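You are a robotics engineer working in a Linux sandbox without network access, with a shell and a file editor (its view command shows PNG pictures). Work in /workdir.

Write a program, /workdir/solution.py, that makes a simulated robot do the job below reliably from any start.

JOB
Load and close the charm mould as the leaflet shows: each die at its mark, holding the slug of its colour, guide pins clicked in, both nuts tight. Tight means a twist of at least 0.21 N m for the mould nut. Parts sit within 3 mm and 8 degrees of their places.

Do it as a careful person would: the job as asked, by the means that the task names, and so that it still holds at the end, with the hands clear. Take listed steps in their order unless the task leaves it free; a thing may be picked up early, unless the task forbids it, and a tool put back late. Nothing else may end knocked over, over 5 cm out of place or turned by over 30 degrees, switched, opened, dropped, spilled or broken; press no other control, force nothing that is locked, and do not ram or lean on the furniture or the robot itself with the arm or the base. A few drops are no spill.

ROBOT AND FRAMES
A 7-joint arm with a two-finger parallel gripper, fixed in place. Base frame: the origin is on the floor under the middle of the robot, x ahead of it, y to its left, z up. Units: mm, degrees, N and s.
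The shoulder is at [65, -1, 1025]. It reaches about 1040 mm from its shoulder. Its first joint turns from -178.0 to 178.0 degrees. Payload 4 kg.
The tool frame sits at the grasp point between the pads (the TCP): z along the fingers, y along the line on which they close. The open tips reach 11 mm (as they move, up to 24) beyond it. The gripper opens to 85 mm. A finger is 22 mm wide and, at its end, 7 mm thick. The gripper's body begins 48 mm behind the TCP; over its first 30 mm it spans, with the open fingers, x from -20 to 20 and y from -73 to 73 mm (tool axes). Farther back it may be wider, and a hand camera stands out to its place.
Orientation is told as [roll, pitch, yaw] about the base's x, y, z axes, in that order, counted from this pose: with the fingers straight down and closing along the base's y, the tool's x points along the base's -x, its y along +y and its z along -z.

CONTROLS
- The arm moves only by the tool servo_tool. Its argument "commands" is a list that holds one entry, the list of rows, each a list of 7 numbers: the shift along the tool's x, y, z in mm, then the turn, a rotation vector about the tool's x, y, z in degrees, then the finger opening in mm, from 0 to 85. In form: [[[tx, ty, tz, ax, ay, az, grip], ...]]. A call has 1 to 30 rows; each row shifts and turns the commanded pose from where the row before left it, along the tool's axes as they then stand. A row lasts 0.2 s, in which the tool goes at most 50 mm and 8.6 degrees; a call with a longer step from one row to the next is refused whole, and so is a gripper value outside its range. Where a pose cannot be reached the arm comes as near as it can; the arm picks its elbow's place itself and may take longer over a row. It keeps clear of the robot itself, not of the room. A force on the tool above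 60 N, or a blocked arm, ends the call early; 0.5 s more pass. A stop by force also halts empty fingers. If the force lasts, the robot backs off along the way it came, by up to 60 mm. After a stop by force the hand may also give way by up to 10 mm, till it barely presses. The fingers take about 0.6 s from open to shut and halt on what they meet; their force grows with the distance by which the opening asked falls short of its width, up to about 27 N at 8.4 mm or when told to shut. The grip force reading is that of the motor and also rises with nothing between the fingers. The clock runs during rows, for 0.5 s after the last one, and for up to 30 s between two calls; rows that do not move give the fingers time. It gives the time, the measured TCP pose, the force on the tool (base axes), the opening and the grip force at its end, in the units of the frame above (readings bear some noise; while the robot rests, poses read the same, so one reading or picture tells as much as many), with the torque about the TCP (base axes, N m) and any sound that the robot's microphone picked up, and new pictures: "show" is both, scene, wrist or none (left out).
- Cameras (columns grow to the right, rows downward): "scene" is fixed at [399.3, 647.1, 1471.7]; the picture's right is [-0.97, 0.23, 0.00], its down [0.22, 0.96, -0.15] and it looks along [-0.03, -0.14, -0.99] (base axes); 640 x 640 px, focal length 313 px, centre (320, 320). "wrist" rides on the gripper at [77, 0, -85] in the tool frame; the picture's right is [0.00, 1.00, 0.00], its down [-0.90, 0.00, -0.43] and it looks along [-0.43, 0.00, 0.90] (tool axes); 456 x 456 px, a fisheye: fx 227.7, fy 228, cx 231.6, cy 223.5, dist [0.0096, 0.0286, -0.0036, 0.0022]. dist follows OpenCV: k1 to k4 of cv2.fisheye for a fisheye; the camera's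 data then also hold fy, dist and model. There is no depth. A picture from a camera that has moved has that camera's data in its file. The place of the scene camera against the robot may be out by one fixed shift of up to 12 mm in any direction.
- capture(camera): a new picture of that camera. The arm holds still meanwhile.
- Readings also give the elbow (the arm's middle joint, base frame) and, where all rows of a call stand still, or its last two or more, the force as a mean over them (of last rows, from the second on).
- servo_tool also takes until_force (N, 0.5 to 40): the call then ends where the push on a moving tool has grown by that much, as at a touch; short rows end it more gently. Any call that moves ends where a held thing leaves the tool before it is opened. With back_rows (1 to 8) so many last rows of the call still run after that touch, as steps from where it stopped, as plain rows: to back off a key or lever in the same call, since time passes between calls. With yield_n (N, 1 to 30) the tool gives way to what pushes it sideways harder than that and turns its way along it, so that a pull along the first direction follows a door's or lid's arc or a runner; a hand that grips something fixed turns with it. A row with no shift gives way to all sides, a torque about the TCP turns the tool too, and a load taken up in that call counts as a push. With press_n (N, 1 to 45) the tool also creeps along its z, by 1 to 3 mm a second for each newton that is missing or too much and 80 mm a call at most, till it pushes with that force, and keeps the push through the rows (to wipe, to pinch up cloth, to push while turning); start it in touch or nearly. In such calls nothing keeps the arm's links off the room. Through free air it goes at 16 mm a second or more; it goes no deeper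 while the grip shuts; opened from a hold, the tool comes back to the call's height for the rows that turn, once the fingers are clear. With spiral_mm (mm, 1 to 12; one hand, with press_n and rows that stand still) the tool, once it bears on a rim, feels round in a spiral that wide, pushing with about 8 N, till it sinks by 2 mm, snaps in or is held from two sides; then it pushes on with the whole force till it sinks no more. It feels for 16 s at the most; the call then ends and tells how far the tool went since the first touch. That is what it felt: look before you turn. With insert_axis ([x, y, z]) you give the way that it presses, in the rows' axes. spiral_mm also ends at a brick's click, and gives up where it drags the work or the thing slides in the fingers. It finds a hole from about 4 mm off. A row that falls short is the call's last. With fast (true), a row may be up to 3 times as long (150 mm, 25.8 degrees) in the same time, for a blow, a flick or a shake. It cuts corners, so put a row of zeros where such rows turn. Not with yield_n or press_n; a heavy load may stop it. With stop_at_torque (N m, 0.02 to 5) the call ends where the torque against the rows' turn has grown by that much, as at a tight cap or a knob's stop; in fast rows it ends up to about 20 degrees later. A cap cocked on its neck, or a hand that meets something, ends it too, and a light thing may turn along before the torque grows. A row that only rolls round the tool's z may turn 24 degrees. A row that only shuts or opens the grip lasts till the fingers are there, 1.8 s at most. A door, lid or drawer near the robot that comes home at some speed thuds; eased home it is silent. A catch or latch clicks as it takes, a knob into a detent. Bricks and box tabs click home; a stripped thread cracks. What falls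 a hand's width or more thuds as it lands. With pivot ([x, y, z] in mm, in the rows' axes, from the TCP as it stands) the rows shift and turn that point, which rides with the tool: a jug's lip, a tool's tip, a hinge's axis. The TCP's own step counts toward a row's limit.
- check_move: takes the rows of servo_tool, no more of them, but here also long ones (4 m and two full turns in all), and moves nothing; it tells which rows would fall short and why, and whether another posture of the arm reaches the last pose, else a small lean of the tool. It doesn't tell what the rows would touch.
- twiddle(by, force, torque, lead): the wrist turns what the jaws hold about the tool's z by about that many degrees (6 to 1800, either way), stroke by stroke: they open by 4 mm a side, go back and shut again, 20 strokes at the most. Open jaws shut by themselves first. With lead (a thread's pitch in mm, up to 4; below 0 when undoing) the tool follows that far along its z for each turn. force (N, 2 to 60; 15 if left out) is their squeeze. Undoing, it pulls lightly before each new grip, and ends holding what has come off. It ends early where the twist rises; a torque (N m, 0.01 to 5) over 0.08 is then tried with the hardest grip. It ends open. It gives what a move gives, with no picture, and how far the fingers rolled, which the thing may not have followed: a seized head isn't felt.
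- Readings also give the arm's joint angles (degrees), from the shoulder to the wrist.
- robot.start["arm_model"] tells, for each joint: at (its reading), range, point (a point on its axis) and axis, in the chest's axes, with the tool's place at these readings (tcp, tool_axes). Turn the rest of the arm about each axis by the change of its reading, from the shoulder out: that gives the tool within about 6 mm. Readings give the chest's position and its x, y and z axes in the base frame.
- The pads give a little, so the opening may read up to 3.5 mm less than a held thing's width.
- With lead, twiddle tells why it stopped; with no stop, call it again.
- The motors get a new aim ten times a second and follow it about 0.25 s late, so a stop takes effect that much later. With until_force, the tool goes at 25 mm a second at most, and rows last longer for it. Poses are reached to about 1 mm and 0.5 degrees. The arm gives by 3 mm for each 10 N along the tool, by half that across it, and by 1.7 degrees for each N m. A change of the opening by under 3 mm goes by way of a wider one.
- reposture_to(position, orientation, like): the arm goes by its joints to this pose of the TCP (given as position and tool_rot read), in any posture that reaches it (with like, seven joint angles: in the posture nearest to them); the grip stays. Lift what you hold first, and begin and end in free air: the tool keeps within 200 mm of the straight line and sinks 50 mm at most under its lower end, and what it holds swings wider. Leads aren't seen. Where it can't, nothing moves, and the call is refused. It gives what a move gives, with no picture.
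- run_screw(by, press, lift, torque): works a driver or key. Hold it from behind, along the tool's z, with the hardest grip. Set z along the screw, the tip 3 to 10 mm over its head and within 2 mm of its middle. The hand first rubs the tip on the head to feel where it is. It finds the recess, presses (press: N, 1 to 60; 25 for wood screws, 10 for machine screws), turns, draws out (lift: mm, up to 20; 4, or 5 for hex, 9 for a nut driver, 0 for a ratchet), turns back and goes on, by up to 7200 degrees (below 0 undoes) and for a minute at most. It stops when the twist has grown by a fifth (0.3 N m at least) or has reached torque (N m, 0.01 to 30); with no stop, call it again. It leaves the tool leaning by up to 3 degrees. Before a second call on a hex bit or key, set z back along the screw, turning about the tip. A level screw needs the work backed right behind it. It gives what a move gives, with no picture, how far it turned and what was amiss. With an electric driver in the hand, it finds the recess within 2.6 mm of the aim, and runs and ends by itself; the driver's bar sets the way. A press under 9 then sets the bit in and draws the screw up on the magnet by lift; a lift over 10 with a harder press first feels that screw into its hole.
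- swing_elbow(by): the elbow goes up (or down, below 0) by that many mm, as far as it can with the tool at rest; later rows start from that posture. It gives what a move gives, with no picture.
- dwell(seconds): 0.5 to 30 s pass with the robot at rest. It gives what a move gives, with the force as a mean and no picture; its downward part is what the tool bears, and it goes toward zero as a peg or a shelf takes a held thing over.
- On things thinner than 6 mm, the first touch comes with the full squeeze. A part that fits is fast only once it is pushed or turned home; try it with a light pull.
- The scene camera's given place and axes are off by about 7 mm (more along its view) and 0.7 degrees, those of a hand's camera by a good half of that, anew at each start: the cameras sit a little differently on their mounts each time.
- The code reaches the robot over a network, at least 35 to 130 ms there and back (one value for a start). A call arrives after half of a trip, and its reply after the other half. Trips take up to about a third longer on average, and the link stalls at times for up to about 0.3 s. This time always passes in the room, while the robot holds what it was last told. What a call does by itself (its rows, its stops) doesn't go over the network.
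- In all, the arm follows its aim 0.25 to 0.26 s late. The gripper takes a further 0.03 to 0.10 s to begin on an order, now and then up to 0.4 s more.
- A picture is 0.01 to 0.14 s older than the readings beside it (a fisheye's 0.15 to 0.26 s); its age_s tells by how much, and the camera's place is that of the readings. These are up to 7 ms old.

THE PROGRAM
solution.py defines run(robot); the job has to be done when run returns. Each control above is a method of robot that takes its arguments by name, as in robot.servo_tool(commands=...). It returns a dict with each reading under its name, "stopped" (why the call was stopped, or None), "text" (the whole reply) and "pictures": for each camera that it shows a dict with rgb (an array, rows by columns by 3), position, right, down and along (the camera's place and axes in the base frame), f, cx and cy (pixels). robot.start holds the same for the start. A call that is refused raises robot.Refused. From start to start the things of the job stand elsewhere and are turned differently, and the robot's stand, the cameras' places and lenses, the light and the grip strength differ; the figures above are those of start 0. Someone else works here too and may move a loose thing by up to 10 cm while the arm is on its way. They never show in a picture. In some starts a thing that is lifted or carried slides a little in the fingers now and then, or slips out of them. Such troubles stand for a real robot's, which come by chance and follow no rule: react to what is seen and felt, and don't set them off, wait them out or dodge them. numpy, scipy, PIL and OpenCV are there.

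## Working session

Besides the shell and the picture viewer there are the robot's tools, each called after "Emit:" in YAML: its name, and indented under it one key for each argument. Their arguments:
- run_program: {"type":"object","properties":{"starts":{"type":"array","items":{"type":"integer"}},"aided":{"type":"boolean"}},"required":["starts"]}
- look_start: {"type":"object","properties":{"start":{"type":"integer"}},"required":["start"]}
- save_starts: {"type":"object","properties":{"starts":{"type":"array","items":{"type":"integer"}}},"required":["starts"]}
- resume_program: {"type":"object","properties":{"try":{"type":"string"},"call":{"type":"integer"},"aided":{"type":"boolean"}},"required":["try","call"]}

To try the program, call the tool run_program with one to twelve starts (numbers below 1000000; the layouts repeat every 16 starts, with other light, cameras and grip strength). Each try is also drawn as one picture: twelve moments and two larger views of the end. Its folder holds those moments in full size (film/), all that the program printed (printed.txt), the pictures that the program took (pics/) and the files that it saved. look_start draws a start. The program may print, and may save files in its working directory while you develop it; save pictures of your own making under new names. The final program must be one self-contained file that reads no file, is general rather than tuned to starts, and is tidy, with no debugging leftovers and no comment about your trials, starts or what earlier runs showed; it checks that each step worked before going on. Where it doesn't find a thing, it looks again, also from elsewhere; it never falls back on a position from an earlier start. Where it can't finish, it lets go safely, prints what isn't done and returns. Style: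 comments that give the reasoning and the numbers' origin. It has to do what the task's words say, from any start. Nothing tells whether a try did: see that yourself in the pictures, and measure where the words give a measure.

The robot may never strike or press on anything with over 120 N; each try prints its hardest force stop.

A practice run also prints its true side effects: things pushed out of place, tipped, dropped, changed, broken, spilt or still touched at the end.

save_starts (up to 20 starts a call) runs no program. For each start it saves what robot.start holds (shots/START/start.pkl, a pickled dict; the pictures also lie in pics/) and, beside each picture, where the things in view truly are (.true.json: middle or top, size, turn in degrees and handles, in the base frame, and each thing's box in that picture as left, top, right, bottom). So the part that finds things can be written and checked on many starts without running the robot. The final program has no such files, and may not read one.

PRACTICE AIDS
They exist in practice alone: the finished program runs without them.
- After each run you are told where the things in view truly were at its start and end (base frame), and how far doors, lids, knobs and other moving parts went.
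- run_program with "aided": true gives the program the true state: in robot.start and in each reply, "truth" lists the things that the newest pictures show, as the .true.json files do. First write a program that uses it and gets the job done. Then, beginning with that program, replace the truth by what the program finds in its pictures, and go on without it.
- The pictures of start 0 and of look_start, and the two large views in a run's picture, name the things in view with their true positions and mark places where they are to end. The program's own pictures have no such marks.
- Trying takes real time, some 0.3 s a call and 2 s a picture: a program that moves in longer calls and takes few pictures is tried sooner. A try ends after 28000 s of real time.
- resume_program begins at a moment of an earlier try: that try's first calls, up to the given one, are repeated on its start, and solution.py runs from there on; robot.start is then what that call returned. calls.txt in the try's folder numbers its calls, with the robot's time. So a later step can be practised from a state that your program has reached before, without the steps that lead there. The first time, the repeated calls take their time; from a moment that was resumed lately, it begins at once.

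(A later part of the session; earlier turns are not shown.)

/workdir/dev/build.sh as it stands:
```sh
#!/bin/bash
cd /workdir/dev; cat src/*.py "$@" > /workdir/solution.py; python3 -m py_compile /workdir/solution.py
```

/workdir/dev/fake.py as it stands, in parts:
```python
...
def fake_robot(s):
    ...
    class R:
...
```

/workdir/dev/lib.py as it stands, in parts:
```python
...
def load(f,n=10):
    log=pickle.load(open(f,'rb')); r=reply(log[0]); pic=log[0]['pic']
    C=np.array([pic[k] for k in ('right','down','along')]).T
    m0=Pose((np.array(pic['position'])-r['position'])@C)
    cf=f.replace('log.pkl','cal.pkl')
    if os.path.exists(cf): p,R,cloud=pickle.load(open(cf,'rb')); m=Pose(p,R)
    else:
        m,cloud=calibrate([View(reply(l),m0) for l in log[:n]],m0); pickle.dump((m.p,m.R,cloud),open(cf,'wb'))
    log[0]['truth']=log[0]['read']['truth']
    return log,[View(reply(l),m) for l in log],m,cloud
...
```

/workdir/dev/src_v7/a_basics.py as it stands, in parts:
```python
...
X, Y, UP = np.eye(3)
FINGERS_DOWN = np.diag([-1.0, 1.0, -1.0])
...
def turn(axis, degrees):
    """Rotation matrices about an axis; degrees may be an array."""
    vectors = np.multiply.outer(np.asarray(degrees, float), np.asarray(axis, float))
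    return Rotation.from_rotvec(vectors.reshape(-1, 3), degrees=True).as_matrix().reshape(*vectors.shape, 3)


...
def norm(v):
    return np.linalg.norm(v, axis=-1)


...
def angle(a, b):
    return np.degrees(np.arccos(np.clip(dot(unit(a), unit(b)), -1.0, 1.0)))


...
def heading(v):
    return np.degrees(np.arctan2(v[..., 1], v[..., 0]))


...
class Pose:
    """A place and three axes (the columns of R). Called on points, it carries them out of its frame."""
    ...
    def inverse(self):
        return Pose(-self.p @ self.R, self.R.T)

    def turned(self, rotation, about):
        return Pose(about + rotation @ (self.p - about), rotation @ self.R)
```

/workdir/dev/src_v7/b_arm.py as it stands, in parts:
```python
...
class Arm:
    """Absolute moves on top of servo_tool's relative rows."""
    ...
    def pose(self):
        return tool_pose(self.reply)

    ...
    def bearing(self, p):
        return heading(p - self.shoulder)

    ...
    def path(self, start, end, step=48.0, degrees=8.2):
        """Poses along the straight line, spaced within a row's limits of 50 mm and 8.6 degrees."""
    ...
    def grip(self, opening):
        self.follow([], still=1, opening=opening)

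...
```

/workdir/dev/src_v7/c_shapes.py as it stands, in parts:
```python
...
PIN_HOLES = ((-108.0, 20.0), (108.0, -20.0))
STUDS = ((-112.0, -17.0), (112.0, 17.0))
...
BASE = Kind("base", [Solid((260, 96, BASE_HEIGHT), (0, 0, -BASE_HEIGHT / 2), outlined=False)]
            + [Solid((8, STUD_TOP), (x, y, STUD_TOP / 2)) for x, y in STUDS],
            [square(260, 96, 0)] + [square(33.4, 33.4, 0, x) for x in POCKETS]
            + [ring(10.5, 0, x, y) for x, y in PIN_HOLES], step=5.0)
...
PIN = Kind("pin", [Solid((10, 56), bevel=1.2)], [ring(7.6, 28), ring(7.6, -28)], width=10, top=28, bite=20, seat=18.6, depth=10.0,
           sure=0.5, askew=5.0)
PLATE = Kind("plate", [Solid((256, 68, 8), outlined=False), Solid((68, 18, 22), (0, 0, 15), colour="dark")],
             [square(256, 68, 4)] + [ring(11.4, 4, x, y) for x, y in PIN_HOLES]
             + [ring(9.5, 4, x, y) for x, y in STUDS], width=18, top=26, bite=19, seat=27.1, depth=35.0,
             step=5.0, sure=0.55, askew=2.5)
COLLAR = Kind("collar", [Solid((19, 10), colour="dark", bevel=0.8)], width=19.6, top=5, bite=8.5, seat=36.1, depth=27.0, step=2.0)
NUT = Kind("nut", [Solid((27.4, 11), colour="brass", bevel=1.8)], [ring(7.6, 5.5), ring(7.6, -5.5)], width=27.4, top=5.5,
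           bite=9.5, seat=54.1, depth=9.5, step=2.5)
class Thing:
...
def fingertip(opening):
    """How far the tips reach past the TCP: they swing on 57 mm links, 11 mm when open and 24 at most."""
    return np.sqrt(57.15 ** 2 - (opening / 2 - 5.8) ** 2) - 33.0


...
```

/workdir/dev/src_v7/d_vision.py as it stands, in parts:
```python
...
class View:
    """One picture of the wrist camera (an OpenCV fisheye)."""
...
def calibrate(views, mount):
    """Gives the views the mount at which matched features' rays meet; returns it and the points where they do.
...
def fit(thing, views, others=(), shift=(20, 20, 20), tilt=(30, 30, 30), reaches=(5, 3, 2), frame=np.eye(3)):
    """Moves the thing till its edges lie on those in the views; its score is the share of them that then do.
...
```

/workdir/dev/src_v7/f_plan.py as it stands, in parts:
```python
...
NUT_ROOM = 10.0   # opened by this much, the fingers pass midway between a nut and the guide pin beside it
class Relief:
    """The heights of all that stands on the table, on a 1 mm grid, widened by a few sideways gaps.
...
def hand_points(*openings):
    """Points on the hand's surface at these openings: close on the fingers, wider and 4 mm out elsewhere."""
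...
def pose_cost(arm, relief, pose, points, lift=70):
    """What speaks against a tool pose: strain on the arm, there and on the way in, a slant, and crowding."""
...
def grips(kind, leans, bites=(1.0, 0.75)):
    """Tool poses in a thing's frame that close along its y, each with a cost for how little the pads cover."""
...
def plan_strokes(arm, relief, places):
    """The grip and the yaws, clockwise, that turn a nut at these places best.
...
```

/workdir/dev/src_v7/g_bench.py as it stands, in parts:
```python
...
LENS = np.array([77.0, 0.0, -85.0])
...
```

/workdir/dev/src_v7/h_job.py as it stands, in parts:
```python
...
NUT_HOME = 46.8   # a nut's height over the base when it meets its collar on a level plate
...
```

Emit:
run_program:
  starts: [134,124,118,121,114,141]
  aided: true

```text
start 134: the program ran to its end; ended at 65 s after 45 calls; force stops 0; side effects: none; picture: runs/020_start134/film.png
truly, at the start (base frame, mm): mould base middle [286.0, 619.0, 822.0], turned 11.0 degrees; heart die middle [358.0, 280.0, 791.0], turned -26.0 degrees; plastic slug middle [386.0, 416.0, 796.0], turned -45.0 degrees; star die middle [314.0, 409.0, 800.0], turned -45.0 degrees; plastic slug middle [459.0, 342.0, 796.0], turned -45.0 degrees; flower die middle [421.0, 236.0, 796.0], turned -24.0 degrees; plastic slug middle [331.0, 454.0, 796.0], turned 47.0 degrees; butterfly die middle [305.0, 340.0, 791.0], turned 47.0 degrees; plastic slug middle [423.0, 379.0, 796.0], turned -45.0 degrees; pressure plate middle [484.0, 428.0, 814.0], turned -45.0 degrees; steel collar middle [575.0, 294.0, 794.0], turned 40.0 degrees; steel collar middle [634.0, 353.0, 789.0], turned 124.0 degrees; guide pin middle [626.0, 301.0, 817.0], turned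 -45.0 degrees; mould nut middle [496.0, 232.0, 794.0], turned -45.0 degrees; guide pin middle [587.0, 262.0, 817.0], turned -45.0 degrees; mould nut middle [484.0, 158.0, 785.0], turned -175.0 degrees
truly, at the end (base frame, mm): mould base middle [285.0, 620.0, 822.0], turned 11.0 degrees; heart die middle [358.0, 280.0, 791.0], turned -26.0 degrees; plastic slug middle [386.0, 416.0, 796.0], turned -45.0 degrees; star die middle [314.0, 409.0, 800.0], turned -45.0 degrees; plastic slug middle [459.0, 342.0, 796.0], turned -45.0 degrees; flower die middle [421.0, 236.0, 796.0], turned -24.0 degrees; plastic slug middle [331.0, 454.0, 796.0], turned 47.0 degrees; butterfly die middle [305.0, 340.0, 791.0], turned 47.0 degrees; plastic slug middle [423.0, 379.0, 796.0], turned -45.0 degrees; pressure plate middle [484.0, 428.0, 814.0], turned -45.0 degrees; steel collar middle [575.0, 294.0, 794.0], turned 40.0 degrees; steel collar middle [634.0, 353.0, 789.0], turned 124.0 degrees; guide pin middle [626.0, 301.0, 817.0], turned -45.0 degrees; mould nut middle [496.0, 232.0, 794.0], turned -45.0 degrees; guide pin middle [587.0, 262.0, 817.0], turned -45.0 degrees; mould nut middle [484.0, 158.0, 785.0], turned -175.0 degrees
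f0 [-0.2  0.1  0.6] w 7.5 ff 30.0
u+ -3.1/0.4 -4.2/-1.0 rest -4.0/-0.4
u- -0.6/0.3 -5.7/-1.0 rest -4.4/-0.7
v+ -4.8/0.1 -5.5/-0.1 rest -5.0/0.7
v- -1.3/-0.5 -3.1/0.3 rest -2.8/-1.0
press u+ -3.1/5.9 -6.9/6.0 rest -6.7/5.7
press u- 4.1/5.1 -2.4/3.7 rest -1.0/4.2
press v+ -4.7/5.6 -6.4/6.5 rest -6.3/6.2
press v- 0.4/3.8 -6.9/2.3 rest -6.9/2.4
lift [-5.3, -7.7, -8.6, -8.8]

start 124: the program ran to its end; ended at 60 s after 45 calls; force stops 0; side effects: none; picture: runs/020_start124/film.png
truly, at the start (base frame, mm): mould base middle [320.0, 569.0, 822.0], turned 30.0 degrees; heart die middle [471.0, 215.0, 796.0], turned 136.0 degrees; plastic slug middle [469.0, 340.0, 796.0], turned 177.0 degrees; star die middle [396.0, 339.0, 800.0], turned -44.0 degrees; plastic slug middle [544.0, 276.0, 796.0], turned -44.0 degrees; flower die middle [522.0, 187.0, 800.0], turned 126.0 degrees; plastic slug middle [431.0, 384.0, 796.0], turned -44.0 degrees; butterfly die middle [442.0, 281.0, 800.0], turned -10.0 degrees; plastic slug middle [519.0, 316.0, 796.0], turned 66.0 degrees; pressure plate middle [566.0, 362.0, 814.0], turned -44.0 degrees; steel collar middle [315.0, 384.0, 785.0], turned -4.0 degrees; steel collar middle [368.0, 414.0, 785.0], turned -36.0 degrees; guide pin middle [711.0, 238.0, 817.0], turned -44.0 degrees; mould nut middle [550.0, 95.0, 785.0], turned -158.0 degrees; guide pin middle [673.0, 198.0, 817.0], turned -44.0 degrees; mould nut middle [625.0, 126.0, 794.0], turned -44.0 degrees
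truly, at the end (base frame, mm): mould base middle [320.0, 570.0, 822.0], turned 30.0 degrees; heart die middle [471.0, 215.0, 796.0], turned 136.0 degrees; plastic slug middle [469.0, 340.0, 796.0], turned 177.0 degrees; star die middle [396.0, 339.0, 800.0], turned -44.0 degrees; plastic slug middle [544.0, 276.0, 796.0], turned -44.0 degrees; flower die middle [522.0, 187.0, 800.0], turned 126.0 degrees; plastic slug middle [431.0, 384.0, 796.0], turned -44.0 degrees; butterfly die middle [442.0, 281.0, 800.0], turned -10.0 degrees; plastic slug middle [519.0, 316.0, 796.0], turned 66.0 degrees; pressure plate middle [566.0, 362.0, 814.0], turned -44.0 degrees; steel collar middle [315.0, 384.0, 785.0], turned -4.0 degrees; steel collar middle [368.0, 414.0, 785.0], turned -36.0 degrees; bottle top middle [320.0, 743.0, 791.0], turned -22.0 degrees; bottle top middle [293.0, 770.0, 791.0], turned -45.0 degrees; bottle top middle [345.0, 769.0, 791.0], turned 24.0 degrees; leaflet middle [70.0, 776.0, 913.0], turned -49.0 degrees
f0 [-0.3  0.8 -0.7] w 7.4 ff 38.5
u+ -5.0/2.0 -2.8/0.1 rest -2.7/0.8
u- -1.2/0.4 -2.5/0.1 rest -3.8/1.1
v+ -5.0/3.1 -5.9/1.6 rest -6.6/2.0
v- 1.7/1.0 -1.7/0.6 rest -2.7/1.0
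press u+ -5.6/8.5 -6.6/5.8 rest -7.3/6.8
press u- 2.1/5.5 -4.6/4.2 rest -4.0/4.1
press v+ -5.2/5.6 -10.5/8.5 rest -10.4/8.7
press v- 3.9/8.0 -0.7/6.2 rest -1.0/6.3
lift [-2.4, -4.6, -8.2, -7.4]

start 118: the program ran to its end; ended at 62 s after 44 calls; force stops 0; side effects: none; picture: runs/020_start118/film.png
truly, at the start (base frame, mm): mould base middle [286.0, 619.0, 822.0], turned 11.0 degrees; heart die middle [358.0, 280.0, 791.0], turned -26.0 degrees; plastic slug middle [386.0, 416.0, 796.0], turned -45.0 degrees; star die middle [314.0, 409.0, 800.0], turned -45.0 degrees; plastic slug middle [459.0, 342.0, 796.0], turned -45.0 degrees; flower die middle [421.0, 236.0, 796.0], turned -24.0 degrees; plastic slug middle [331.0, 454.0, 796.0], turned 47.0 degrees; butterfly die middle [305.0, 340.0, 791.0], turned 47.0 degrees; plastic slug middle [423.0, 379.0, 796.0], turned -45.0 degrees; pressure plate middle [484.0, 428.0, 814.0], turned -45.0 degrees; steel collar middle [575.0, 294.0, 794.0], turned 40.0 degrees; steel collar middle [634.0, 353.0, 789.0], turned 124.0 degrees; guide pin middle [626.0, 301.0, 817.0], turned -45.0 degrees; mould nut middle [496.0, 232.0, 794.0], turned -45.0 degrees; guide pin middle [587.0, 262.0, 817.0], turned -45.0 degrees; mould nut middle [484.0, 158.0, 785.0], turned -175.0 degrees
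truly, at the end (base frame, mm): mould base middle [286.0, 619.0, 822.0], turned 11.0 degrees; heart die middle [358.0, 280.0, 791.0], turned -26.0 degrees; plastic slug middle [386.0, 416.0, 796.0], turned -45.0 degrees; star die middle [314.0, 409.0, 800.0], turned -45.0 degrees; plastic slug middle [459.0, 342.0, 796.0], turned -45.0 degrees; flower die middle [421.0, 236.0, 796.0], turned -24.0 degrees; plastic slug middle [331.0, 454.0, 796.0], turned 47.0 degrees; butterfly die middle [305.0, 340.0, 791.0], turned 47.0 degrees; plastic slug middle [423.0, 379.0, 796.0], turned -45.0 degrees; pressure plate middle [484.0, 428.0, 814.0], turned -45.0 degrees; steel collar middle [575.0, 294.0, 794.0], turned 40.0 degrees; steel collar middle [634.0, 353.0, 789.0], turned 124.0 degrees; guide pin middle [626.0, 301.0, 817.0], turned -45.0 degrees; mould nut middle [496.0, 232.0, 794.0], turned -45.0 degrees; guide pin middle [587.0, 262.0, 817.0], turned -45.0 degrees; mould nut middle [484.0, 158.0, 785.0], turned -175.0 degrees
f0 [ 0.7 -0.3  0.1] w 7.5 ff 39.5
u+ -5.1/0.0 -5.7/0.8 rest -6.5/2.1
u- 1.7/0.5 -3.4/0.0 rest -2.9/-0.2
v+ -3.8/1.8 -4.8/2.8 rest -5.5/3.5
v- -1.3/0.2 -5.2/1.1 rest -4.9/0.6
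press u+ -2.5/6.2 -8.3/7.9 rest -9.1/6.7
press u- 2.3/6.2 -0.9/4.1 rest -1.4/4.4
press v+ -4.6/6.7 -8.5/7.1 rest -8.4/7.9
press v- 2.0/5.3 -7.3/3.9 rest -6.7/3.3
lift [0.6, -5.5, -8.7, -8.8]

start 121: the program ran to its end; ended at 63 s after 45 calls; force stops 0; side effects: none; picture: runs/020_start121/film.png
truly, at the start (base frame, mm): mould base middle [284.0, 680.0, 822.0], turned -157.0 degrees; heart die middle [380.0, 366.0, 798.0], turned -9.0 degrees; plastic slug middle [399.0, 494.0, 796.0], turned 89.0 degrees; star die middle [290.0, 482.0, 800.0], turned 66.0 degrees; plastic slug middle [459.0, 413.0, 796.0], turned -45.0 degrees; flower die middle [400.0, 306.0, 791.0], turned 44.0 degrees; plastic slug middle [349.0, 523.0, 796.0], turned -45.0 degrees; butterfly die middle [359.0, 434.0, 800.0], turned -45.0 degrees; plastic slug middle [419.0, 425.0, 796.0], turned -151.0 degrees; pressure plate middle [484.0, 499.0, 814.0], turned -45.0 degrees; steel collar middle [444.0, 273.0, 785.0], turned -134.0 degrees; steel collar middle [464.0, 231.0, 785.0], turned 37.0 degrees; guide pin middle [626.0, 371.0, 817.0], turned -45.0 degrees; mould nut middle [496.0, 303.0, 794.0], turned -45.0 degrees; guide pin middle [587.0, 333.0, 817.0], turned -45.0 degrees; mould nut middle [537.0, 262.0, 794.0], turned -45.0 degrees
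truly, at the end (base frame, mm): mould base middle [284.0, 680.0, 822.0], turned -156.0 degrees; heart die middle [380.0, 366.0, 798.0], turned -9.0 degrees; plastic slug middle [399.0, 494.0, 796.0], turned 89.0 degrees; star die middle [290.0, 482.0, 800.0], turned 66.0 degrees; plastic slug middle [459.0, 413.0, 796.0], turned -45.0 degrees; flower die middle [400.0, 306.0, 791.0], turned 44.0 degrees; plastic slug middle [349.0, 523.0, 796.0], turned -45.0 degrees; butterfly die middle [359.0, 434.0, 800.0], turned -45.0 degrees; plastic slug middle [419.0, 425.0, 796.0], turned -151.0 degrees; pressure plate middle [484.0, 499.0, 814.0], turned -45.0 degrees; steel collar middle [444.0, 273.0, 785.0], turned -134.0 degrees; steel collar middle [464.0, 231.0, 785.0], turned 37.0 degrees; guide pin middle [626.0, 371.0, 817.0], turned -45.0 degrees; mould nut middle [496.0, 303.0, 794.0], turned -45.0 degrees; guide pin middle [587.0, 333.0, 817.0], turned -45.0 degrees; mould nut middle [537.0, 262.0, 794.0], turned -45.0 degrees
f0 [-0.2  0.3 -0.4] w 7.5 ff 45.1
u+ -5.8/2.0 -5.8/2.4 rest -5.0/3.3
u- -0.8/1.8 -4.5/0.7 rest -4.0/1.0
v+ -4.0/2.4 -7.0/3.5 rest -7.4/3.3
v- 0.2/0.7 -3.8/1.1 rest -3.3/1.3
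press u+ -3.2/6.5 -7.2/8.6 rest -8.1/8.9
press u- 2.4/6.1 -4.1/5.4 rest -2.9/5.3
press v+ -4.4/6.3 -8.8/10.1 rest -9.0/9.1
press v- 0.1/5.2 -5.8/4.6 rest -6.4/4.1
lift [-1.5, -4.0, -6.8, -7.7]

start 114: the program ran to its end; ended at 58 s after 44 calls; force stops 0; side effects: none; picture: runs/020_start114/film.png
truly, at the start (base frame, mm): mould base middle [205.0, 693.0, 822.0], turned -136.0 degrees; heart die middle [440.0, 354.0, 800.0], turned -45.0 degrees; plastic slug middle [415.0, 466.0, 796.0], turned 139.0 degrees; star die middle [337.0, 452.0, 800.0], turned -57.0 degrees; plastic slug middle [496.0, 366.0, 796.0], turned -94.0 degrees; flower die middle [455.0, 252.0, 791.0], turned 35.0 degrees; plastic slug middle [385.0, 488.0, 796.0], turned -45.0 degrees; butterfly die middle [383.0, 421.0, 800.0], turned 141.0 degrees; plastic slug middle [458.0, 414.0, 796.0], turned -45.0 degrees; pressure plate middle [520.0, 463.0, 814.0], turned -45.0 degrees; steel collar middle [360.0, 333.0, 785.0], turned -162.0 degrees; steel collar middle [523.0, 206.0, 785.0], turned -16.0 degrees; guide pin middle [661.0, 336.0, 817.0], turned -45.0 degrees; mould nut middle [523.0, 289.0, 794.0], turned 0.0 degrees; guide pin middle [622.0, 297.0, 817.0], turned -45.0 degrees; mould nut middle [597.0, 243.0, 794.0], turned 155.0 degrees
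truly, at the end (base frame, mm): mould base middle [205.0, 693.0, 822.0], turned -136.0 degrees; heart die middle [440.0, 354.0, 800.0], turned -45.0 degrees; plastic slug middle [415.0, 466.0, 796.0], turned 139.0 degrees; star die middle [337.0, 452.0, 800.0], turned -57.0 degrees; plastic slug middle [496.0, 366.0, 796.0], turned -94.0 degrees; flower die middle [455.0, 252.0, 791.0], turned 35.0 degrees; plastic slug middle [385.0, 488.0, 796.0], turned -45.0 degrees; butterfly die middle [383.0, 421.0, 800.0], turned 141.0 degrees; plastic slug middle [458.0, 414.0, 796.0], turned -45.0 degrees; pressure plate middle [520.0, 463.0, 814.0], turned -45.0 degrees; steel collar middle [360.0, 333.0, 785.0], turned -162.0 degrees; steel collar middle [523.0, 206.0, 785.0], turned -16.0 degrees; guide pin middle [661.0, 336.0, 817.0], turned -45.0 degrees; mould nut middle [523.0, 289.0, 794.0], turned 0.0 degrees; guide pin middle [622.0, 297.0, 817.0], turned -45.0 degrees; mould nut middle [597.0, 243.0, 794.0], turned 155.0 degrees
f0 [ 0.5 -0.4 -0.4] w 7.8 ff 40.1
u+ -5.6/3.6 -11.3/5.2 rest -11.4/6.4
u- 3.9/3.8 -2.1/3.5 rest -1.4/3.4
v+ -5.0/2.8 -8.1/3.2 rest -7.2/3.9
v- 2.7/4.4 -3.1/2.2 rest -2.4/3.4
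press u+ -4.2/8.3 -11.2/9.6 rest -10.3/10.3
press u- 4.7/7.0 -1.2/7.0 rest -1.5/7.1
press v+ -3.3/9.2 -6.8/9.4 rest -6.8/9.4
press v- 2.3/8.3 -2.3/7.0 rest -1.5/6.6
lift [0.4, -2.2, -3.9, -6.2]

start 141: the program ran to its end; ended at 64 s after 46 calls; force stops 0; side effects: none; picture: runs/020_start141/film.png
truly, at the start (base frame, mm): mould base middle [268.0, 649.0, 822.0], turned -134.0 degrees; heart die middle [369.0, 283.0, 800.0], turned -45.0 degrees; plastic slug middle [351.0, 380.0, 796.0], turned -45.0 degrees; star die middle [208.0, 375.0, 791.0], turned -86.0 degrees; plastic slug middle [414.0, 301.0, 796.0], turned -114.0 degrees; flower die middle [431.0, 241.0, 800.0], turned -30.0 degrees; plastic slug middle [314.0, 417.0, 796.0], turned -45.0 degrees; butterfly die middle [336.0, 337.0, 800.0], turned 55.0 degrees; plastic slug middle [387.0, 344.0, 796.0], turned -45.0 degrees; pressure plate middle [449.0, 392.0, 814.0], turned -45.0 degrees; steel collar middle [306.0, 551.0, 785.0], turned -4.0 degrees; steel collar middle [620.0, 297.0, 785.0], turned -98.0 degrees; guide pin middle [590.0, 265.0, 817.0], turned -45.0 degrees; mould nut middle [461.0, 197.0, 794.0], turned -45.0 degrees; guide pin middle [552.0, 226.0, 817.0], turned -45.0 degrees; mould nut middle [439.0, 124.0, 785.0], turned 129.0 degrees
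truly, at the end (base frame, mm): mould base middle [266.0, 649.0, 822.0], turned -134.0 degrees; heart die middle [369.0, 283.0, 800.0], turned -45.0 degrees; plastic slug middle [351.0, 380.0, 796.0], turned -45.0 degrees; star die middle [208.0, 375.0, 791.0], turned -86.0 degrees; plastic slug middle [414.0, 301.0, 796.0], turned -114.0 degrees; flower die middle [431.0, 241.0, 800.0], turned -30.0 degrees; plastic slug middle [314.0, 417.0, 796.0], turned -45.0 degrees; butterfly die middle [336.0, 337.0, 800.0], turned 55.0 degrees; plastic slug middle [387.0, 344.0, 796.0], turned -45.0 degrees; pressure plate middle [449.0, 392.0, 814.0], turned -45.0 degrees; steel collar middle [306.0, 551.0, 785.0], turned -4.0 degrees; steel collar middle [620.0, 297.0, 785.0], turned -98.0 degrees; guide pin middle [590.0, 265.0, 817.0], turned -45.0 degrees; mould nut middle [461.0, 197.0, 794.0], turned -45.0 degrees; guide pin middle [552.0, 226.0, 817.0], turned -45.0 degrees; mould nut middle [439.0, 124.0, 785.0], turned 129.0 degrees
f0 [0.4 0.1 0.1] w 7.5 ff 22.8
u+ -6.1/3.2 -5.7/2.8 rest -5.1/1.9
u- 1.2/0.2 -4.7/-0.8 rest -5.1/0.7
v+ -6.7/2.4 -4.3/1.8 rest -5.4/2.3
v- 0.9/1.2 -4.7/-0.2 rest -4.0/-0.9
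press u+ -3.8/6.1 -8.0/8.4 rest -7.8/6.9
press u- 1.4/3.3 -5.4/1.6 rest -5.9/2.3
press v+ -2.3/5.3 -6.8/5.4 rest -7.5/5.7
press v- 2.1/5.1 -3.6/3.7 rest -5.3/3.7
lift [-2.5, -7.6, -8.1, -7.3]
```

```bash
cd /workdir/dev; ./build.sh; cat > plain.py <<'EOF'
from lib import *
import json
from PIL import Image
CT=np.array([[0,1,0],[-0.9026,0,-0.4305],[-0.4305,0,0.9026]]).T
class Plain:
    def __init__(s,name):
        s.dir=glob.glob(f'/workdir/runs/{name}*/pics')[0]
        s.ids=sorted(int(os.path.basename(f)[:3]) if os.path.basename(f)[3]=='_' else int(os.path.basename(f)[:4]) for f in glob.glob(s.dir+'/*_wrist.png'))
        s.m0=Pose(LENS@CT); cf=s.dir+'/../cal.pkl'
        if os.path.exists(cf): s.mount=Pose(*pickle.load(open(cf,'rb')))
        else:
            s.mount=s.m0; s.mount,_=calibrate([s.view(i,6) for i in s.ids[1:16]],s.m0); pickle.dump((s.mount.p,s.mount.R),open(cf,'wb'))
    def reply(s,i,w):
        j=json.load(open(f'{s.dir}/{i:03d}_wrist.json')); j['rgb']=np.array(Image.open(f'{s.dir}/{i:03d}_wrist.png').convert('RGB'))
        C=np.array([j[k] for k in ('right','down','along')]).T; R=Rotation.from_matrix(C@CT.T).as_matrix()
        return dict(position=np.array(j['position'])-R@LENS,tool_rot=Rotation.from_matrix(R@FINGERS_DOWN.T).as_euler('xyz',degrees=True),grip_width=w,pictures=dict(wrist=j))
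    def view(s,i,w=27): return View(s.reply(i,w),s.mount)
def closed(base,nutz=46.8):
    P=[]
    for K,(x,y) in [(PLATE,(0,0))]+[(PIN,p) for p in PIN_HOLES]+[(COLLAR,p) for p in STUDS]+[(NUT,p) for p in STUDS]:
        t=Thing(K,None); t.seat=Pose((x,y,nutz if K is NUT else K.seat)); t.pose=base.pose@t.seat; P.append(t)
    return P
EOF
cat > r1.py <<'EOF'
from plain import *
r=Plain('019_start134')
base=Thing(BASE,Pose([286,619,805.6],turn(UP,11)))
for i in [533,546,551,552,553,554,555,556,558,559,560,561,562,563,564,568,585,590,591,592,593,594,595,596,599,616,621,622,623,624,625,626,627,628,631,645,650,651]:
    v=r.view(i,37 if i in (533,546,585,616,645) else 27)
    b0=base.pose; st=b0([-112,-17,0])
    best=None
    for a in (-4,-3,-2,-1,0,1):
        t=Thing(BASE,b0.turned(turn(UP,a),st)); P=closed(t)
        fit(t,[v],P,shift=(3,3,0.1),tilt=(0.05,0.05,2),reaches=(4,2,2))
        if not best or t.score>best.score: best=t
    base=best
    print(i,'hand %.1f'%(heading(v.tool.R[:,1])-90),'base yaw %.2f'%heading(base.pose.R[:,0]),'stud',base.pose([-112,-17,0])[:2].round(1),'score %.2f'%base.score)
EOF
python3 r1.py
```

```text
533 hand -109.2 base yaw 10.61 stud [181.2 581.6] score 0.92
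546 hand -139.0 base yaw 10.60 stud [181.7 580.6] score 0.89
551 hand -58.2 base yaw 10.31 stud [181.7 581.7] score 0.85
552 hand -60.8 base yaw 10.24 stud [181.5 581.6] score 0.84
553 hand -63.3 base yaw 10.23 stud [181.7 581.4] score 0.82
554 hand -65.9 base yaw 10.21 stud [181.5 581.6] score 0.80
555 hand -68.2 base yaw 10.19 stud [180.8 581.7] score 0.78
556 hand -70.8 base yaw 10.17 stud [182.1 582. ] score 0.84
558 hand -73.4 base yaw 10.25 stud [181.3 581.6] score 0.77
559 hand -78.4 base yaw 10.36 stud [182.1 581.3] score 0.75
560 hand -83.7 base yaw 10.37 stud [182.1 581.5] score 0.78
561 hand -88.7 base yaw 10.36 stud [181.8 581.3] score 0.75
562 hand -93.1 base yaw 10.31 stud [182.3 581.3] score 0.81
563 hand -95.9 base yaw 9.60 stud [181.7 581. ] score 0.80
564 hand -98.5 base yaw 7.89 stud [182.2 580.9] score 0.84
568 hand -60.0 base yaw 7.99 stud [183.3 580.3] score 0.82
585 hand -139.2 base yaw 8.00 stud [182.5 580.5] score 0.89
590 hand -33.4 base yaw 8.05 stud [182.7 580.8] score 0.85
591 hand -38.4 base yaw 8.07 stud [182.5 580.6] score 0.82
592 hand -43.6 base yaw 8.09 stud [182.6 580.6] score 0.81
593 hand -47.8 base yaw 7.97 stud [182.8 580.9] score 0.83
594 hand -50.5 base yaw 7.94 stud [182.8 581. ] score 0.84
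595 hand -52.8 base yaw 7.76 stud [182.9 581.2] score 0.85
596 hand -55.7 base yaw 5.97 stud [183.1 581.9] score 0.86
599 hand -60.1 base yaw 6.10 stud [182.5 581.1] score 0.85
616 hand -139.4 base yaw 6.14 stud [182.8 580.4] score 0.83
621 hand -31.9 base yaw 6.01 stud [183.3 581.5] score 0.85
622 hand -34.2 base yaw 6.04 stud [183.2 581.3] score 0.85
623 hand -36.8 base yaw 6.07 stud [183.1 581.5] score 0.83
624 hand -41.9 base yaw 6.08 stud [183.2 581.1] score 0.82
625 hand -47.2 base yaw 6.08 stud [183.4 581.3] score 0.83
626 hand -52.2 base yaw 5.99 stud [183.3 581.7] score 0.85
627 hand -56.8 base yaw 4.93 stud [183.5 581.8] score 0.85
628 hand -59.5 base yaw 2.82 stud [184.1 581.8] score 0.86
631 hand -60.0 base yaw 3.05 stud [184.6 580.9] score 0.73
645 hand -109.4 base yaw 2.96 stud [183.6 581.1] score 0.86
650 hand -18.3 base yaw 2.65 stud [184.1 581.1] score 0.84
651 hand -20.7 base yaw 2.61 stud [184.1 581.3] score 0.84
```

```bash
cd /workdir/dev; cat fake.py; cat > r2.py <<'EOF'
from fake import *
import lib
def cover(grip,half=7):
    strip=np.stack(np.meshgrid(np.linspace(-half,half,15),0,np.linspace(-3.7,3.7,12)),-1).reshape(-1,3)
    l=grip.inverse(strip); m=((np.abs(l[:,0])<=11.01)&(l[:,2]<=fingertip(27.4)+.01)).reshape(15,12)
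    return m.mean(),min(m[0].mean(),m[-1].mean())
for s in range(16):
    r=fake_robot(s); arm=Arm(r)
    T=json.load(open(f'/workdir/shots/{s}/pics/000_scene.true.json'))['things']; TT=[t for t in map(thing_of,T) if t]
    base=[t for t in TT if t.kind is BASE][0]
    P=[Thing(K,base.pose@Pose((x,y,46.8 if K is NUT else K.seat))) for K,(x,y) in [(PLATE,(0,0))]+[(PIN,p) for p in PIN_HOLES]+[(COLLAR,p) for p in STUDS]]
    o=[]
    for st in STUDS:
        places=[base.pose([*st,z]) for z in (NUT.seat,NUT_HOME-1)]; t0=time.time()
        g,y=plan_strokes(arm,Relief([base]+P,780.),places)
        low=5.5-g(hand_points(27.4))[:,2].min()
        o.append(f'r{norm((places[0]-arm.shoulder)[:2]):.0f} lean {angle(g.R[:,2],-UP):.0f} bite {low:.1f} span {np.ptp(y):.0f} cover %.2f end %.2f'%cover(g)+f' {time.time()-t0:.1f}s')
    print(s,' | '.join(o))
EOF
python3 r2.py
```

```text
# kinematic stand-in to catch coding errors in planner/job code without the simulator
from lib import *
import json
def fake_robot(s):
    st=pickle.load(open(f'/workdir/shots/{s}/start.pkl','rb'))
    class R:
        start=st
        class Refused(Exception): pass
        def __init__(r): r.pose=tool_pose(st); r.w=85; r.clock=0; r.held=0
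        def rep(r):
            e=Rotation.from_matrix(r.pose.R@FINGERS_DOWN).as_euler('xyz',degrees=True)
            return {'position':r.pose.p.tolist(),'tool_rot':e.tolist(),'grip_width':r.w,'stopped':None,'joint angles':[0]*7,'pictures':{},'mean force':[0,0,0],'contact_force':[0,0,0],'ft_torque':[0,0,0],'clock':r.clock}
        def reposture_to(r,**k): return r.rep()
        def servo_tool(r,commands,**k):
            assert len(commands[0])<=30
            for row in commands[0]:
                assert norm(row[:3])<=50 and norm(row[3:6])<=(25.8 if k.get("fast") else 8.6),row
                r.pose=r.pose@Pose(row[:3],turn(row[3:6],1)); r.w=max(row[6],r.held if row[6]==0 else 0); r.clock+=.2
            r.clock+=.6
            return r.rep()
    return R()
0 r790 lean 30 bite 9.5 span 90 cover 0.58 end 0.17 6.8s | r570 lean 0 bite 7.1 span 225 cover 0.67 end 0.67 0.5s
1 r530 lean 0 bite 7.1 span 225 cover 0.67 end 0.67 0.6s | r740 lean 22 bite 9.5 span 135 cover 0.68 end 0.42 6.2s
2 r812 lean 30 bite 9.5 span 90 cover 0.58 end 0.17 6.8s | r608 lean 0 bite 9.5 span 225 cover 1.00 end 1.00 0.4s
3 r635 lean 0 bite 9.5 span 135 cover 1.00 end 1.00 0.6s | r671 lean 0 bite 7.1 span 225 cover 0.67 end 0.67 0.6s
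4 r669 lean 0 bite 7.1 span 225 cover 0.67 end 0.67 0.6s | r510 lean 0 bite 9.5 span 225 cover 1.00 end 1.00 0.4s
5 r789 lean 22 bite 12.4 span 90 cover 0.93 end 0.75 4.6s | r608 lean 0 bite 9.5 span 135 cover 1.00 end 1.00 0.6s
6 r593 lean 0 bite 7.1 span 225 cover 0.67 end 0.67 0.6s | r736 lean 22 bite 9.5 span 135 cover 0.68 end 0.42 5.6s
7 r800 lean 30 bite 9.5 span 90 cover 0.58 end 0.17 5.4s | r585 lean 0 bite 7.1 span 225 cover 0.67 end 0.67 0.6s
8 r440 lean 0 bite 9.5 span 225 cover 1.00 end 1.00 0.4s | r654 lean 0 bite 9.5 span 225 cover 1.00 end 1.00 0.4s
9 r806 lean 30 bite 9.5 span 90 cover 0.58 end 0.17 6.5s | r634 lean 0 bite 9.5 span 135 cover 1.00 end 1.00 0.7s
10 r500 lean 0 bite 9.5 span 225 cover 1.00 end 1.00 0.4s | r668 lean 0 bite 9.5 span 135 cover 1.00 end 1.00 0.8s
11 r596 lean 0 bite 9.5 span 225 cover 1.00 end 1.00 0.5s | r444 lean 0 bite 9.5 span 135 cover 1.00 end 1.00 0.6s
12 r527 lean 0 bite 7.1 span 225 cover 0.67 end 0.67 0.8s | r729 lean 12 bite 12.4 span 135 cover 0.99 end 0.92 5.0s
13 r790 lean 30 bite 9.5 span 90 cover 0.58 end 0.17 7.2s | r575 lean 0 bite 7.1 span 225 cover 0.67 end 0.67 0.6s
14 r642 lean 0 bite 7.1 span 225 cover 0.67 end 0.67 0.6s | r427 lean 0 bite 7.1 span 225 cover 0.67 end 0.67 0.6s
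15 r717 lean 12 bite 9.5 span 135 cover 0.75 end 0.00 4.3s | r499 lean 0 bite 7.1 span 225 cover 0.67 end 0.67 0.5s
```

```bash
cd /workdir/dev; cat > r3.py <<'EOF'
from fake import *
def cover(grip,half=7):
    strip=np.stack(np.meshgrid(np.linspace(-half,half,15),0,np.linspace(-3.7,3.7,12)),-1).reshape(-1,3)
    l=grip.inverse(strip); m=((np.abs(l[:,0])<=11.01)&(l[:,2]<=fingertip(27.4)+.01)).reshape(15,12)
    return m.mean(),min(m[0].mean(),m[-1].mean())
points = hand_points(NUT.width, NUT.width + NUT_ROOM)
for s in (0,2,7,9,13,15,1):
    r=fake_robot(s); arm=Arm(r)
    T=json.load(open(f'/workdir/shots/{s}/pics/000_scene.true.json'))['things']; TT=[t for t in map(thing_of,T) if t]
    base=[t for t in TT if t.kind is BASE][0]
    P=[Thing(K,base.pose@Pose((x,y,46.8 if K is NUT else K.seat))) for K,(x,y) in [(PLATE,(0,0))]+[(PIN,p) for p in PIN_HOLES]+[(COLLAR,p) for p in STUDS]]
    st=max(STUDS,key=lambda st:norm((base.pose([*st,0])-arm.shoulder)[:2])); relief=Relief([base]+P,780.)
    places=[base.pose([*st,z]) for z in (NUT.seat,NUT_HOME-1)]
    yaws = arm.bearing(places[0]) - 180 + np.arange(150, -151, -7.5)
    print('layout',s)
    for g,wk in grips(NUT,(12,-12,22,-22,30,-30,37,-37),bites=(1,1.3,1.7)):
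        c=np.array([max(pose_cost(arm, relief, Pose(p, turn(UP, yaw)) @ g, points, lift=15) for p in places) for yaw in yaws])
        ok=c<4.5
        run=max((len(list(gr)) for k,gr in itertools.groupby(ok) if k),default=0)
        if run>=7 and cover(g)[1]>0.1: print('  lean %.0f'%np.degrees(np.arcsin(g.R[0,2])),'bite %.1f'%(5.5-g(hand_points(27.4))[:,2].min()),'cover %.2f end %.2f'%cover(g),'run',(run-1)*7.5,''.join('.' if not np.isfinite(x) else str(min(int(x),9)) for x in c))
EOF
python3 r3.py
```

```text
layout 0
  lean -22 bite 9.5 cover 0.60 end 0.25 run 90.0 ..............2100002220112..............
  lean -22 bite 12.4 cover 0.88 end 0.58 run 45.0 ..............2110002822134..............
  lean -22 bite 9.5 cover 0.68 end 0.42 run 75.0 ...............10000022011...............
  lean -22 bite 12.4 cover 0.93 end 0.75 run 75.0 ...............33020222233...............
  lean -30 bite 12.4 cover 0.73 end 0.25 run 45.0 .............1111113..311111.............
  lean -30 bite 9.5 cover 0.58 end 0.17 run 105.0 .............100000013311001.............
  lean -30 bite 12.4 cover 0.86 end 0.50 run 45.0 .............33131118.833331.............
  lean -30 bite 16.2 cover 1.00 end 1.00 run 45.0 .............3333133...83333.............
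  lean -37 bite 12.4 cover 0.76 end 0.25 run 45.0 ............43113113..8333312............
layout 2
  lean -22 bite 9.5 cover 0.60 end 0.25 run 60.0 ................211001332................
  lean -22 bite 9.5 cover 0.68 end 0.42 run 45.0 .................1110113.................
  lean -22 bite 12.4 cover 0.93 end 0.75 run 45.0 .................3333333.................
  lean -30 bite 12.4 cover 0.73 end 0.25 run 45.0 ..............2111113..3312..............
  lean -30 bite 9.5 cover 0.58 end 0.17 run 90.0 ..............1000000133111..............
  lean -30 bite 12.4 cover 0.86 end 0.50 run 52.5 ..............43333313..332..............
  lean -30 bite 16.2 cover 1.00 end 1.00 run 45.0 ..............4333333...834..............
  lean -37 bite 16.2 cover 0.86 end 0.42 run 45.0 .............2133333....3334.............
  lean -37 bite 12.4 cover 0.76 end 0.25 run 60.0 .............213333333..3314.............
  lean -37 bite 16.2 cover 0.96 end 0.67 run 52.5 .............23333333...3334.............
layout 7
  lean -22 bite 9.5 cover 0.60 end 0.25 run 75.0 ...............11000022112...............
  lean -22 bite 9.5 cover 0.68 end 0.42 run 75.0 ...............21000022112...............
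  lean -22 bite 12.4 cover 0.93 end 0.75 run 45.0 ...............23322228334...............
  lean -30 bite 12.4 cover 0.73 end 0.25 run 45.0 .............2111111...31112.............
  lean -30 bite 16.2 cover 0.97 end 0.75 run 45.0 .............4333333...83334.............
  lean -30 bite 9.5 cover 0.58 end 0.17 run 105.0 .............210000013311112.............
  lean -30 bite 12.4 cover 0.86 end 0.50 run 52.5 .............21113333..31334.............
  lean -37 bite 12.4 cover 0.76 end 0.25 run 52.5 .............11113333.831333.............
  lean -37 bite 16.2 cover 0.96 end 0.67 run 45.0 .............3333333....3333.............
layout 9
  lean -22 bite 9.5 cover 0.60 end 0.25 run 60.0 ................110000133................
  lean -22 bite 12.4 cover 0.88 end 0.58 run 45.0 ................31120118.................
  lean -22 bite 16.2 cover 1.00 end 1.00 run 45.0 ................3332223..................
  lean -22 bite 9.5 cover 0.68 end 0.42 run 60.0 ................110000014................
  lean -22 bite 12.4 cover 0.93 end 0.75 run 60.0 ................433321134................
  lean -22 bite 16.2 cover 1.00 end 1.00 run 52.5 ................33322233.................
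  lean -30 bite 12.4 cover 0.73 end 0.25 run 60.0 ..............111111113..31..............
  lean -30 bite 16.2 cover 0.97 end 0.75 run 52.5 ..............33333333...83..............
  lean -30 bite 9.5 cover 0.58 end 0.17 run 90.0 ..............1000000001331..............
  lean -30 bite 12.4 cover 0.86 end 0.50 run 67.5 ..............3111333113.83..............
  lean -30 bite 16.2 cover 1.00 end 1.00 run 60.0 ..............333333313...9..............
  lean -37 bite 16.2 cover 0.86 end 0.42 run 52.5 .............333313319...833.............
  lean -37 bite 12.4 cover 0.76 end 0.25 run 67.5 .............23131131118.333.............
  lean -37 bite 16.2 cover 0.96 end 0.67 run 60.0 .............3333333338...33.............
layout 13
  lean -22 bite 9.5 cover 0.60 end 0.25 run 90.0 ..............2100002220112..............
  lean -22 bite 12.4 cover 0.88 end 0.58 run 45.0 ..............4322002.82114..............
  lean -22 bite 9.5 cover 0.68 end 0.42 run 75.0 ...............10000022011...............
  lean -22 bite 12.4 cover 0.93 end 0.75 run 75.0 ...............33222222233...............
  lean -22 bite 16.2 cover 1.00 end 1.00 run 45.0 ..............4332222..8334..............
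  lean -30 bite 12.4 cover 0.73 end 0.25 run 45.0 .............1111113..831111.............
  lean -30 bite 9.5 cover 0.58 end 0.17 run 105.0 .............100000013311001.............
  lean -30 bite 12.4 cover 0.86 end 0.50 run 52.5 .............13333333.833133.............
  lean -30 bite 16.2 cover 1.00 end 1.00 run 45.0 .............3333333...83333.............
  lean -37 bite 12.4 cover 0.76 end 0.25 run 52.5 ............213313339..311334............
  lean -37 bite 16.2 cover 0.96 end 0.67 run 52.5 ............23333333...833334............
layout 15
  lean -12 bite 9.5 cover 0.78 end 0.58 run 150.0 ..........110000000022200002011..........
  lean -12 bite 12.4 cover 0.99 end 0.92 run 75.0 ..........332222222228222222233..........
  lean -12 bite 16.2 cover 1.00 end 1.00 run 67.5 ..........3322222222...822..233..........
  lean -12 bite 12.4 cover 0.93 end 0.17 run 120.0 ..........232222222222222228.33..........
  lean -12 bite 16.2 cover 0.98 end 0.67 run 75.0 ..........33222222222..8888..33..........
  lean 12 bite 9.5 cover 0.78 end 0.58 run 45.0 2112111...........................1100011
  lean 12 bite 12.4 cover 0.99 end 0.92 run 45.0 3332233...........................3322333
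  lean 12 bite 16.2 cover 1.00 end 1.00 run 45.0 33..233...........................3322333
  lean 12 bite 12.4 cover 0.93 end 0.17 run 45.0 3338.33...........................2332333
  lean 12 bite 16.2 cover 0.98 end 0.67 run 45.0 988..33...........................3332333
  lean -22 bite 9.5 cover 0.60 end 0.25 run 150.0 ..........100000000022200000001..........
  lean -22 bite 12.4 cover 0.88 end 0.58 run 67.5 ..........10000022008.822222201..........
  lean -22 bite 16.2 cover 1.00 end 1.00 run 67.5 ..........3222222222...82222223..........
  lean -22 bite 9.5 cover 0.68 end 0.42 run 150.0 ..........100000000002200000001..........
  lean -22 bite 12.4 cover 0.93 end 0.75 run 150.0 ..........322022222222222222223..........
  lean -22 bite 16.2 cover 1.00 end 1.00 run 67.5 ..........32222222228..82228823..........
  lean 22 bite 9.5 cover 0.60 end 0.25 run 45.0 1100001...........................1000001
  lean 22 bite 12.4 cover 0.88 end 0.58 run 45.0 3332201...........................1000113
  lean 22 bite 16.2 cover 1.00 end 1.00 run 45.0 3332223...........................3222333
  lean 22 bite 9.5 cover 0.68 end 0.42 run 45.0 1100001...........................1000001
  lean 22 bite 12.4 cover 0.93 end 0.75 run 45.0 3332223...........................3220333
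  lean 22 bite 16.2 cover 1.00 end 1.00 run 45.0 3338823...........................3222333
  lean -30 bite 12.4 cover 0.73 end 0.25 run 67.5 ..........1111113113..313111111..........
  lean -30 bite 16.2 cover 0.97 end 0.75 run 60.0 .........4331313333....333333334.........
  lean -30 bite 9.5 cover 0.58 end 0.17 run 150.0 ..........100000000013311000001..........
  lean -30 bite 12.4 cover 0.86 end 0.50 run 75.0 ..........31113113133.833333333..........
  lean -30 bite 16.2 cover 1.00 end 1.00 run 67.5 .........43331333333...833333334.........
  lean 30 bite 12.4 cover 0.73 end 0.25 run 45.0 3111111...........................1111113
  lean 30 bite 16.2 cover 0.97 end 0.75 run 45.0 33333334.........................43313133
  lean 30 bite 9.5 cover 0.58 end 0.17 run 45.0 1000001...........................1000001
  lean 30 bite 12.4 cover 0.86 end 0.50 run 45.0 3333333...........................3111311
  lean 30 bite 16.2 cover 1.00 end 1.00 run 45.0 33333334.........................43331333
  lean -37 bite 16.2 cover 0.86 end 0.42 run 52.5 ..........331133339...933333333..........
  lean -37 bite 12.4 cover 0.76 end 0.25 run 67.5 ..........3311311323..433333333..........
  lean -37 bite 16.2 cover 0.96 end 0.67 run 60.0 ..........3313333349...33333333..........
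  lean 37 bite 16.2 cover 0.86 end 0.42 run 45.0 3333333...........................3311333
  lean 37 bite 12.4 cover 0.76 end 0.25 run 45.0 3333333...........................3311311
  lean 37 bite 16.2 cover 0.96 end 0.67 run 45.0 3333333...........................3313333
layout 1
  lean -12 bite 9.5 cover 0.78 end 0.58 run 105.0 .............110000002200111.............
  lean -12 bite 12.4 cover 0.99 end 0.92 run 60.0 .............332222222822233.............
  lean -12 bite 16.2 cover 1.00 end 1.00 run 52.5 .............33222222..8223..............
  lean -12 bite 12.4 cover 0.93 end 0.17 run 105.0 .............333222222222333.............
  lean -12 bite 16.2 cover 0.98 end 0.67 run 60.0 .............333222222..8839.............
  lean -22 bite 9.5 cover 0.60 end 0.25 run 135.0 ...........1000000000220000001...........
  lean -22 bite 12.4 cover 0.88 end 0.58 run 75.0 ...........1102002222282222211...........
  lean -22 bite 16.2 cover 1.00 end 1.00 run 60.0 ...........3222222228..8222223...........
  lean -22 bite 9.5 cover 0.68 end 0.42 run 135.0 ...........1000000000022000001...........
  lean -22 bite 12.4 cover 0.93 end 0.75 run 75.0 ...........3122222222282222231...........
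  lean -22 bite 16.2 cover 1.00 end 1.00 run 67.5 ...........32222222228..822283...........
  lean -30 bite 12.4 cover 0.73 end 0.25 run 60.0 ...........1111111118..3111111...........
  lean -30 bite 16.2 cover 0.97 end 0.75 run 60.0 ...........333333333....333333...........
  lean -30 bite 9.5 cover 0.58 end 0.17 run 135.0 ...........1000000001133110001...........
  lean -30 bite 12.4 cover 0.86 end 0.50 run 67.5 ...........1131333313..3333331...........
  lean -30 bite 16.2 cover 1.00 end 1.00 run 67.5 ...........3333333333...333333...........
  lean -37 bite 16.2 cover 0.86 end 0.42 run 60.0 ..........213333333....33333314..........
  lean -37 bite 12.4 cover 0.76 end 0.25 run 67.5 ..........211133331249.33333314..........
  lean -37 bite 16.2 cover 0.96 end 0.67 run 60.0 ..........2133333334....3333334..........
  lean 37 bite 16.2 cover 0.86 end 0.42 run 45.0 3333314...........................2133333
  lean 37 bite 12.4 cover 0.76 end 0.25 run 45.0 3333314...........................2111333
  lean 37 bite 16.2 cover 0.96 end 0.67 run 45.0 3333334...........................2133333
```

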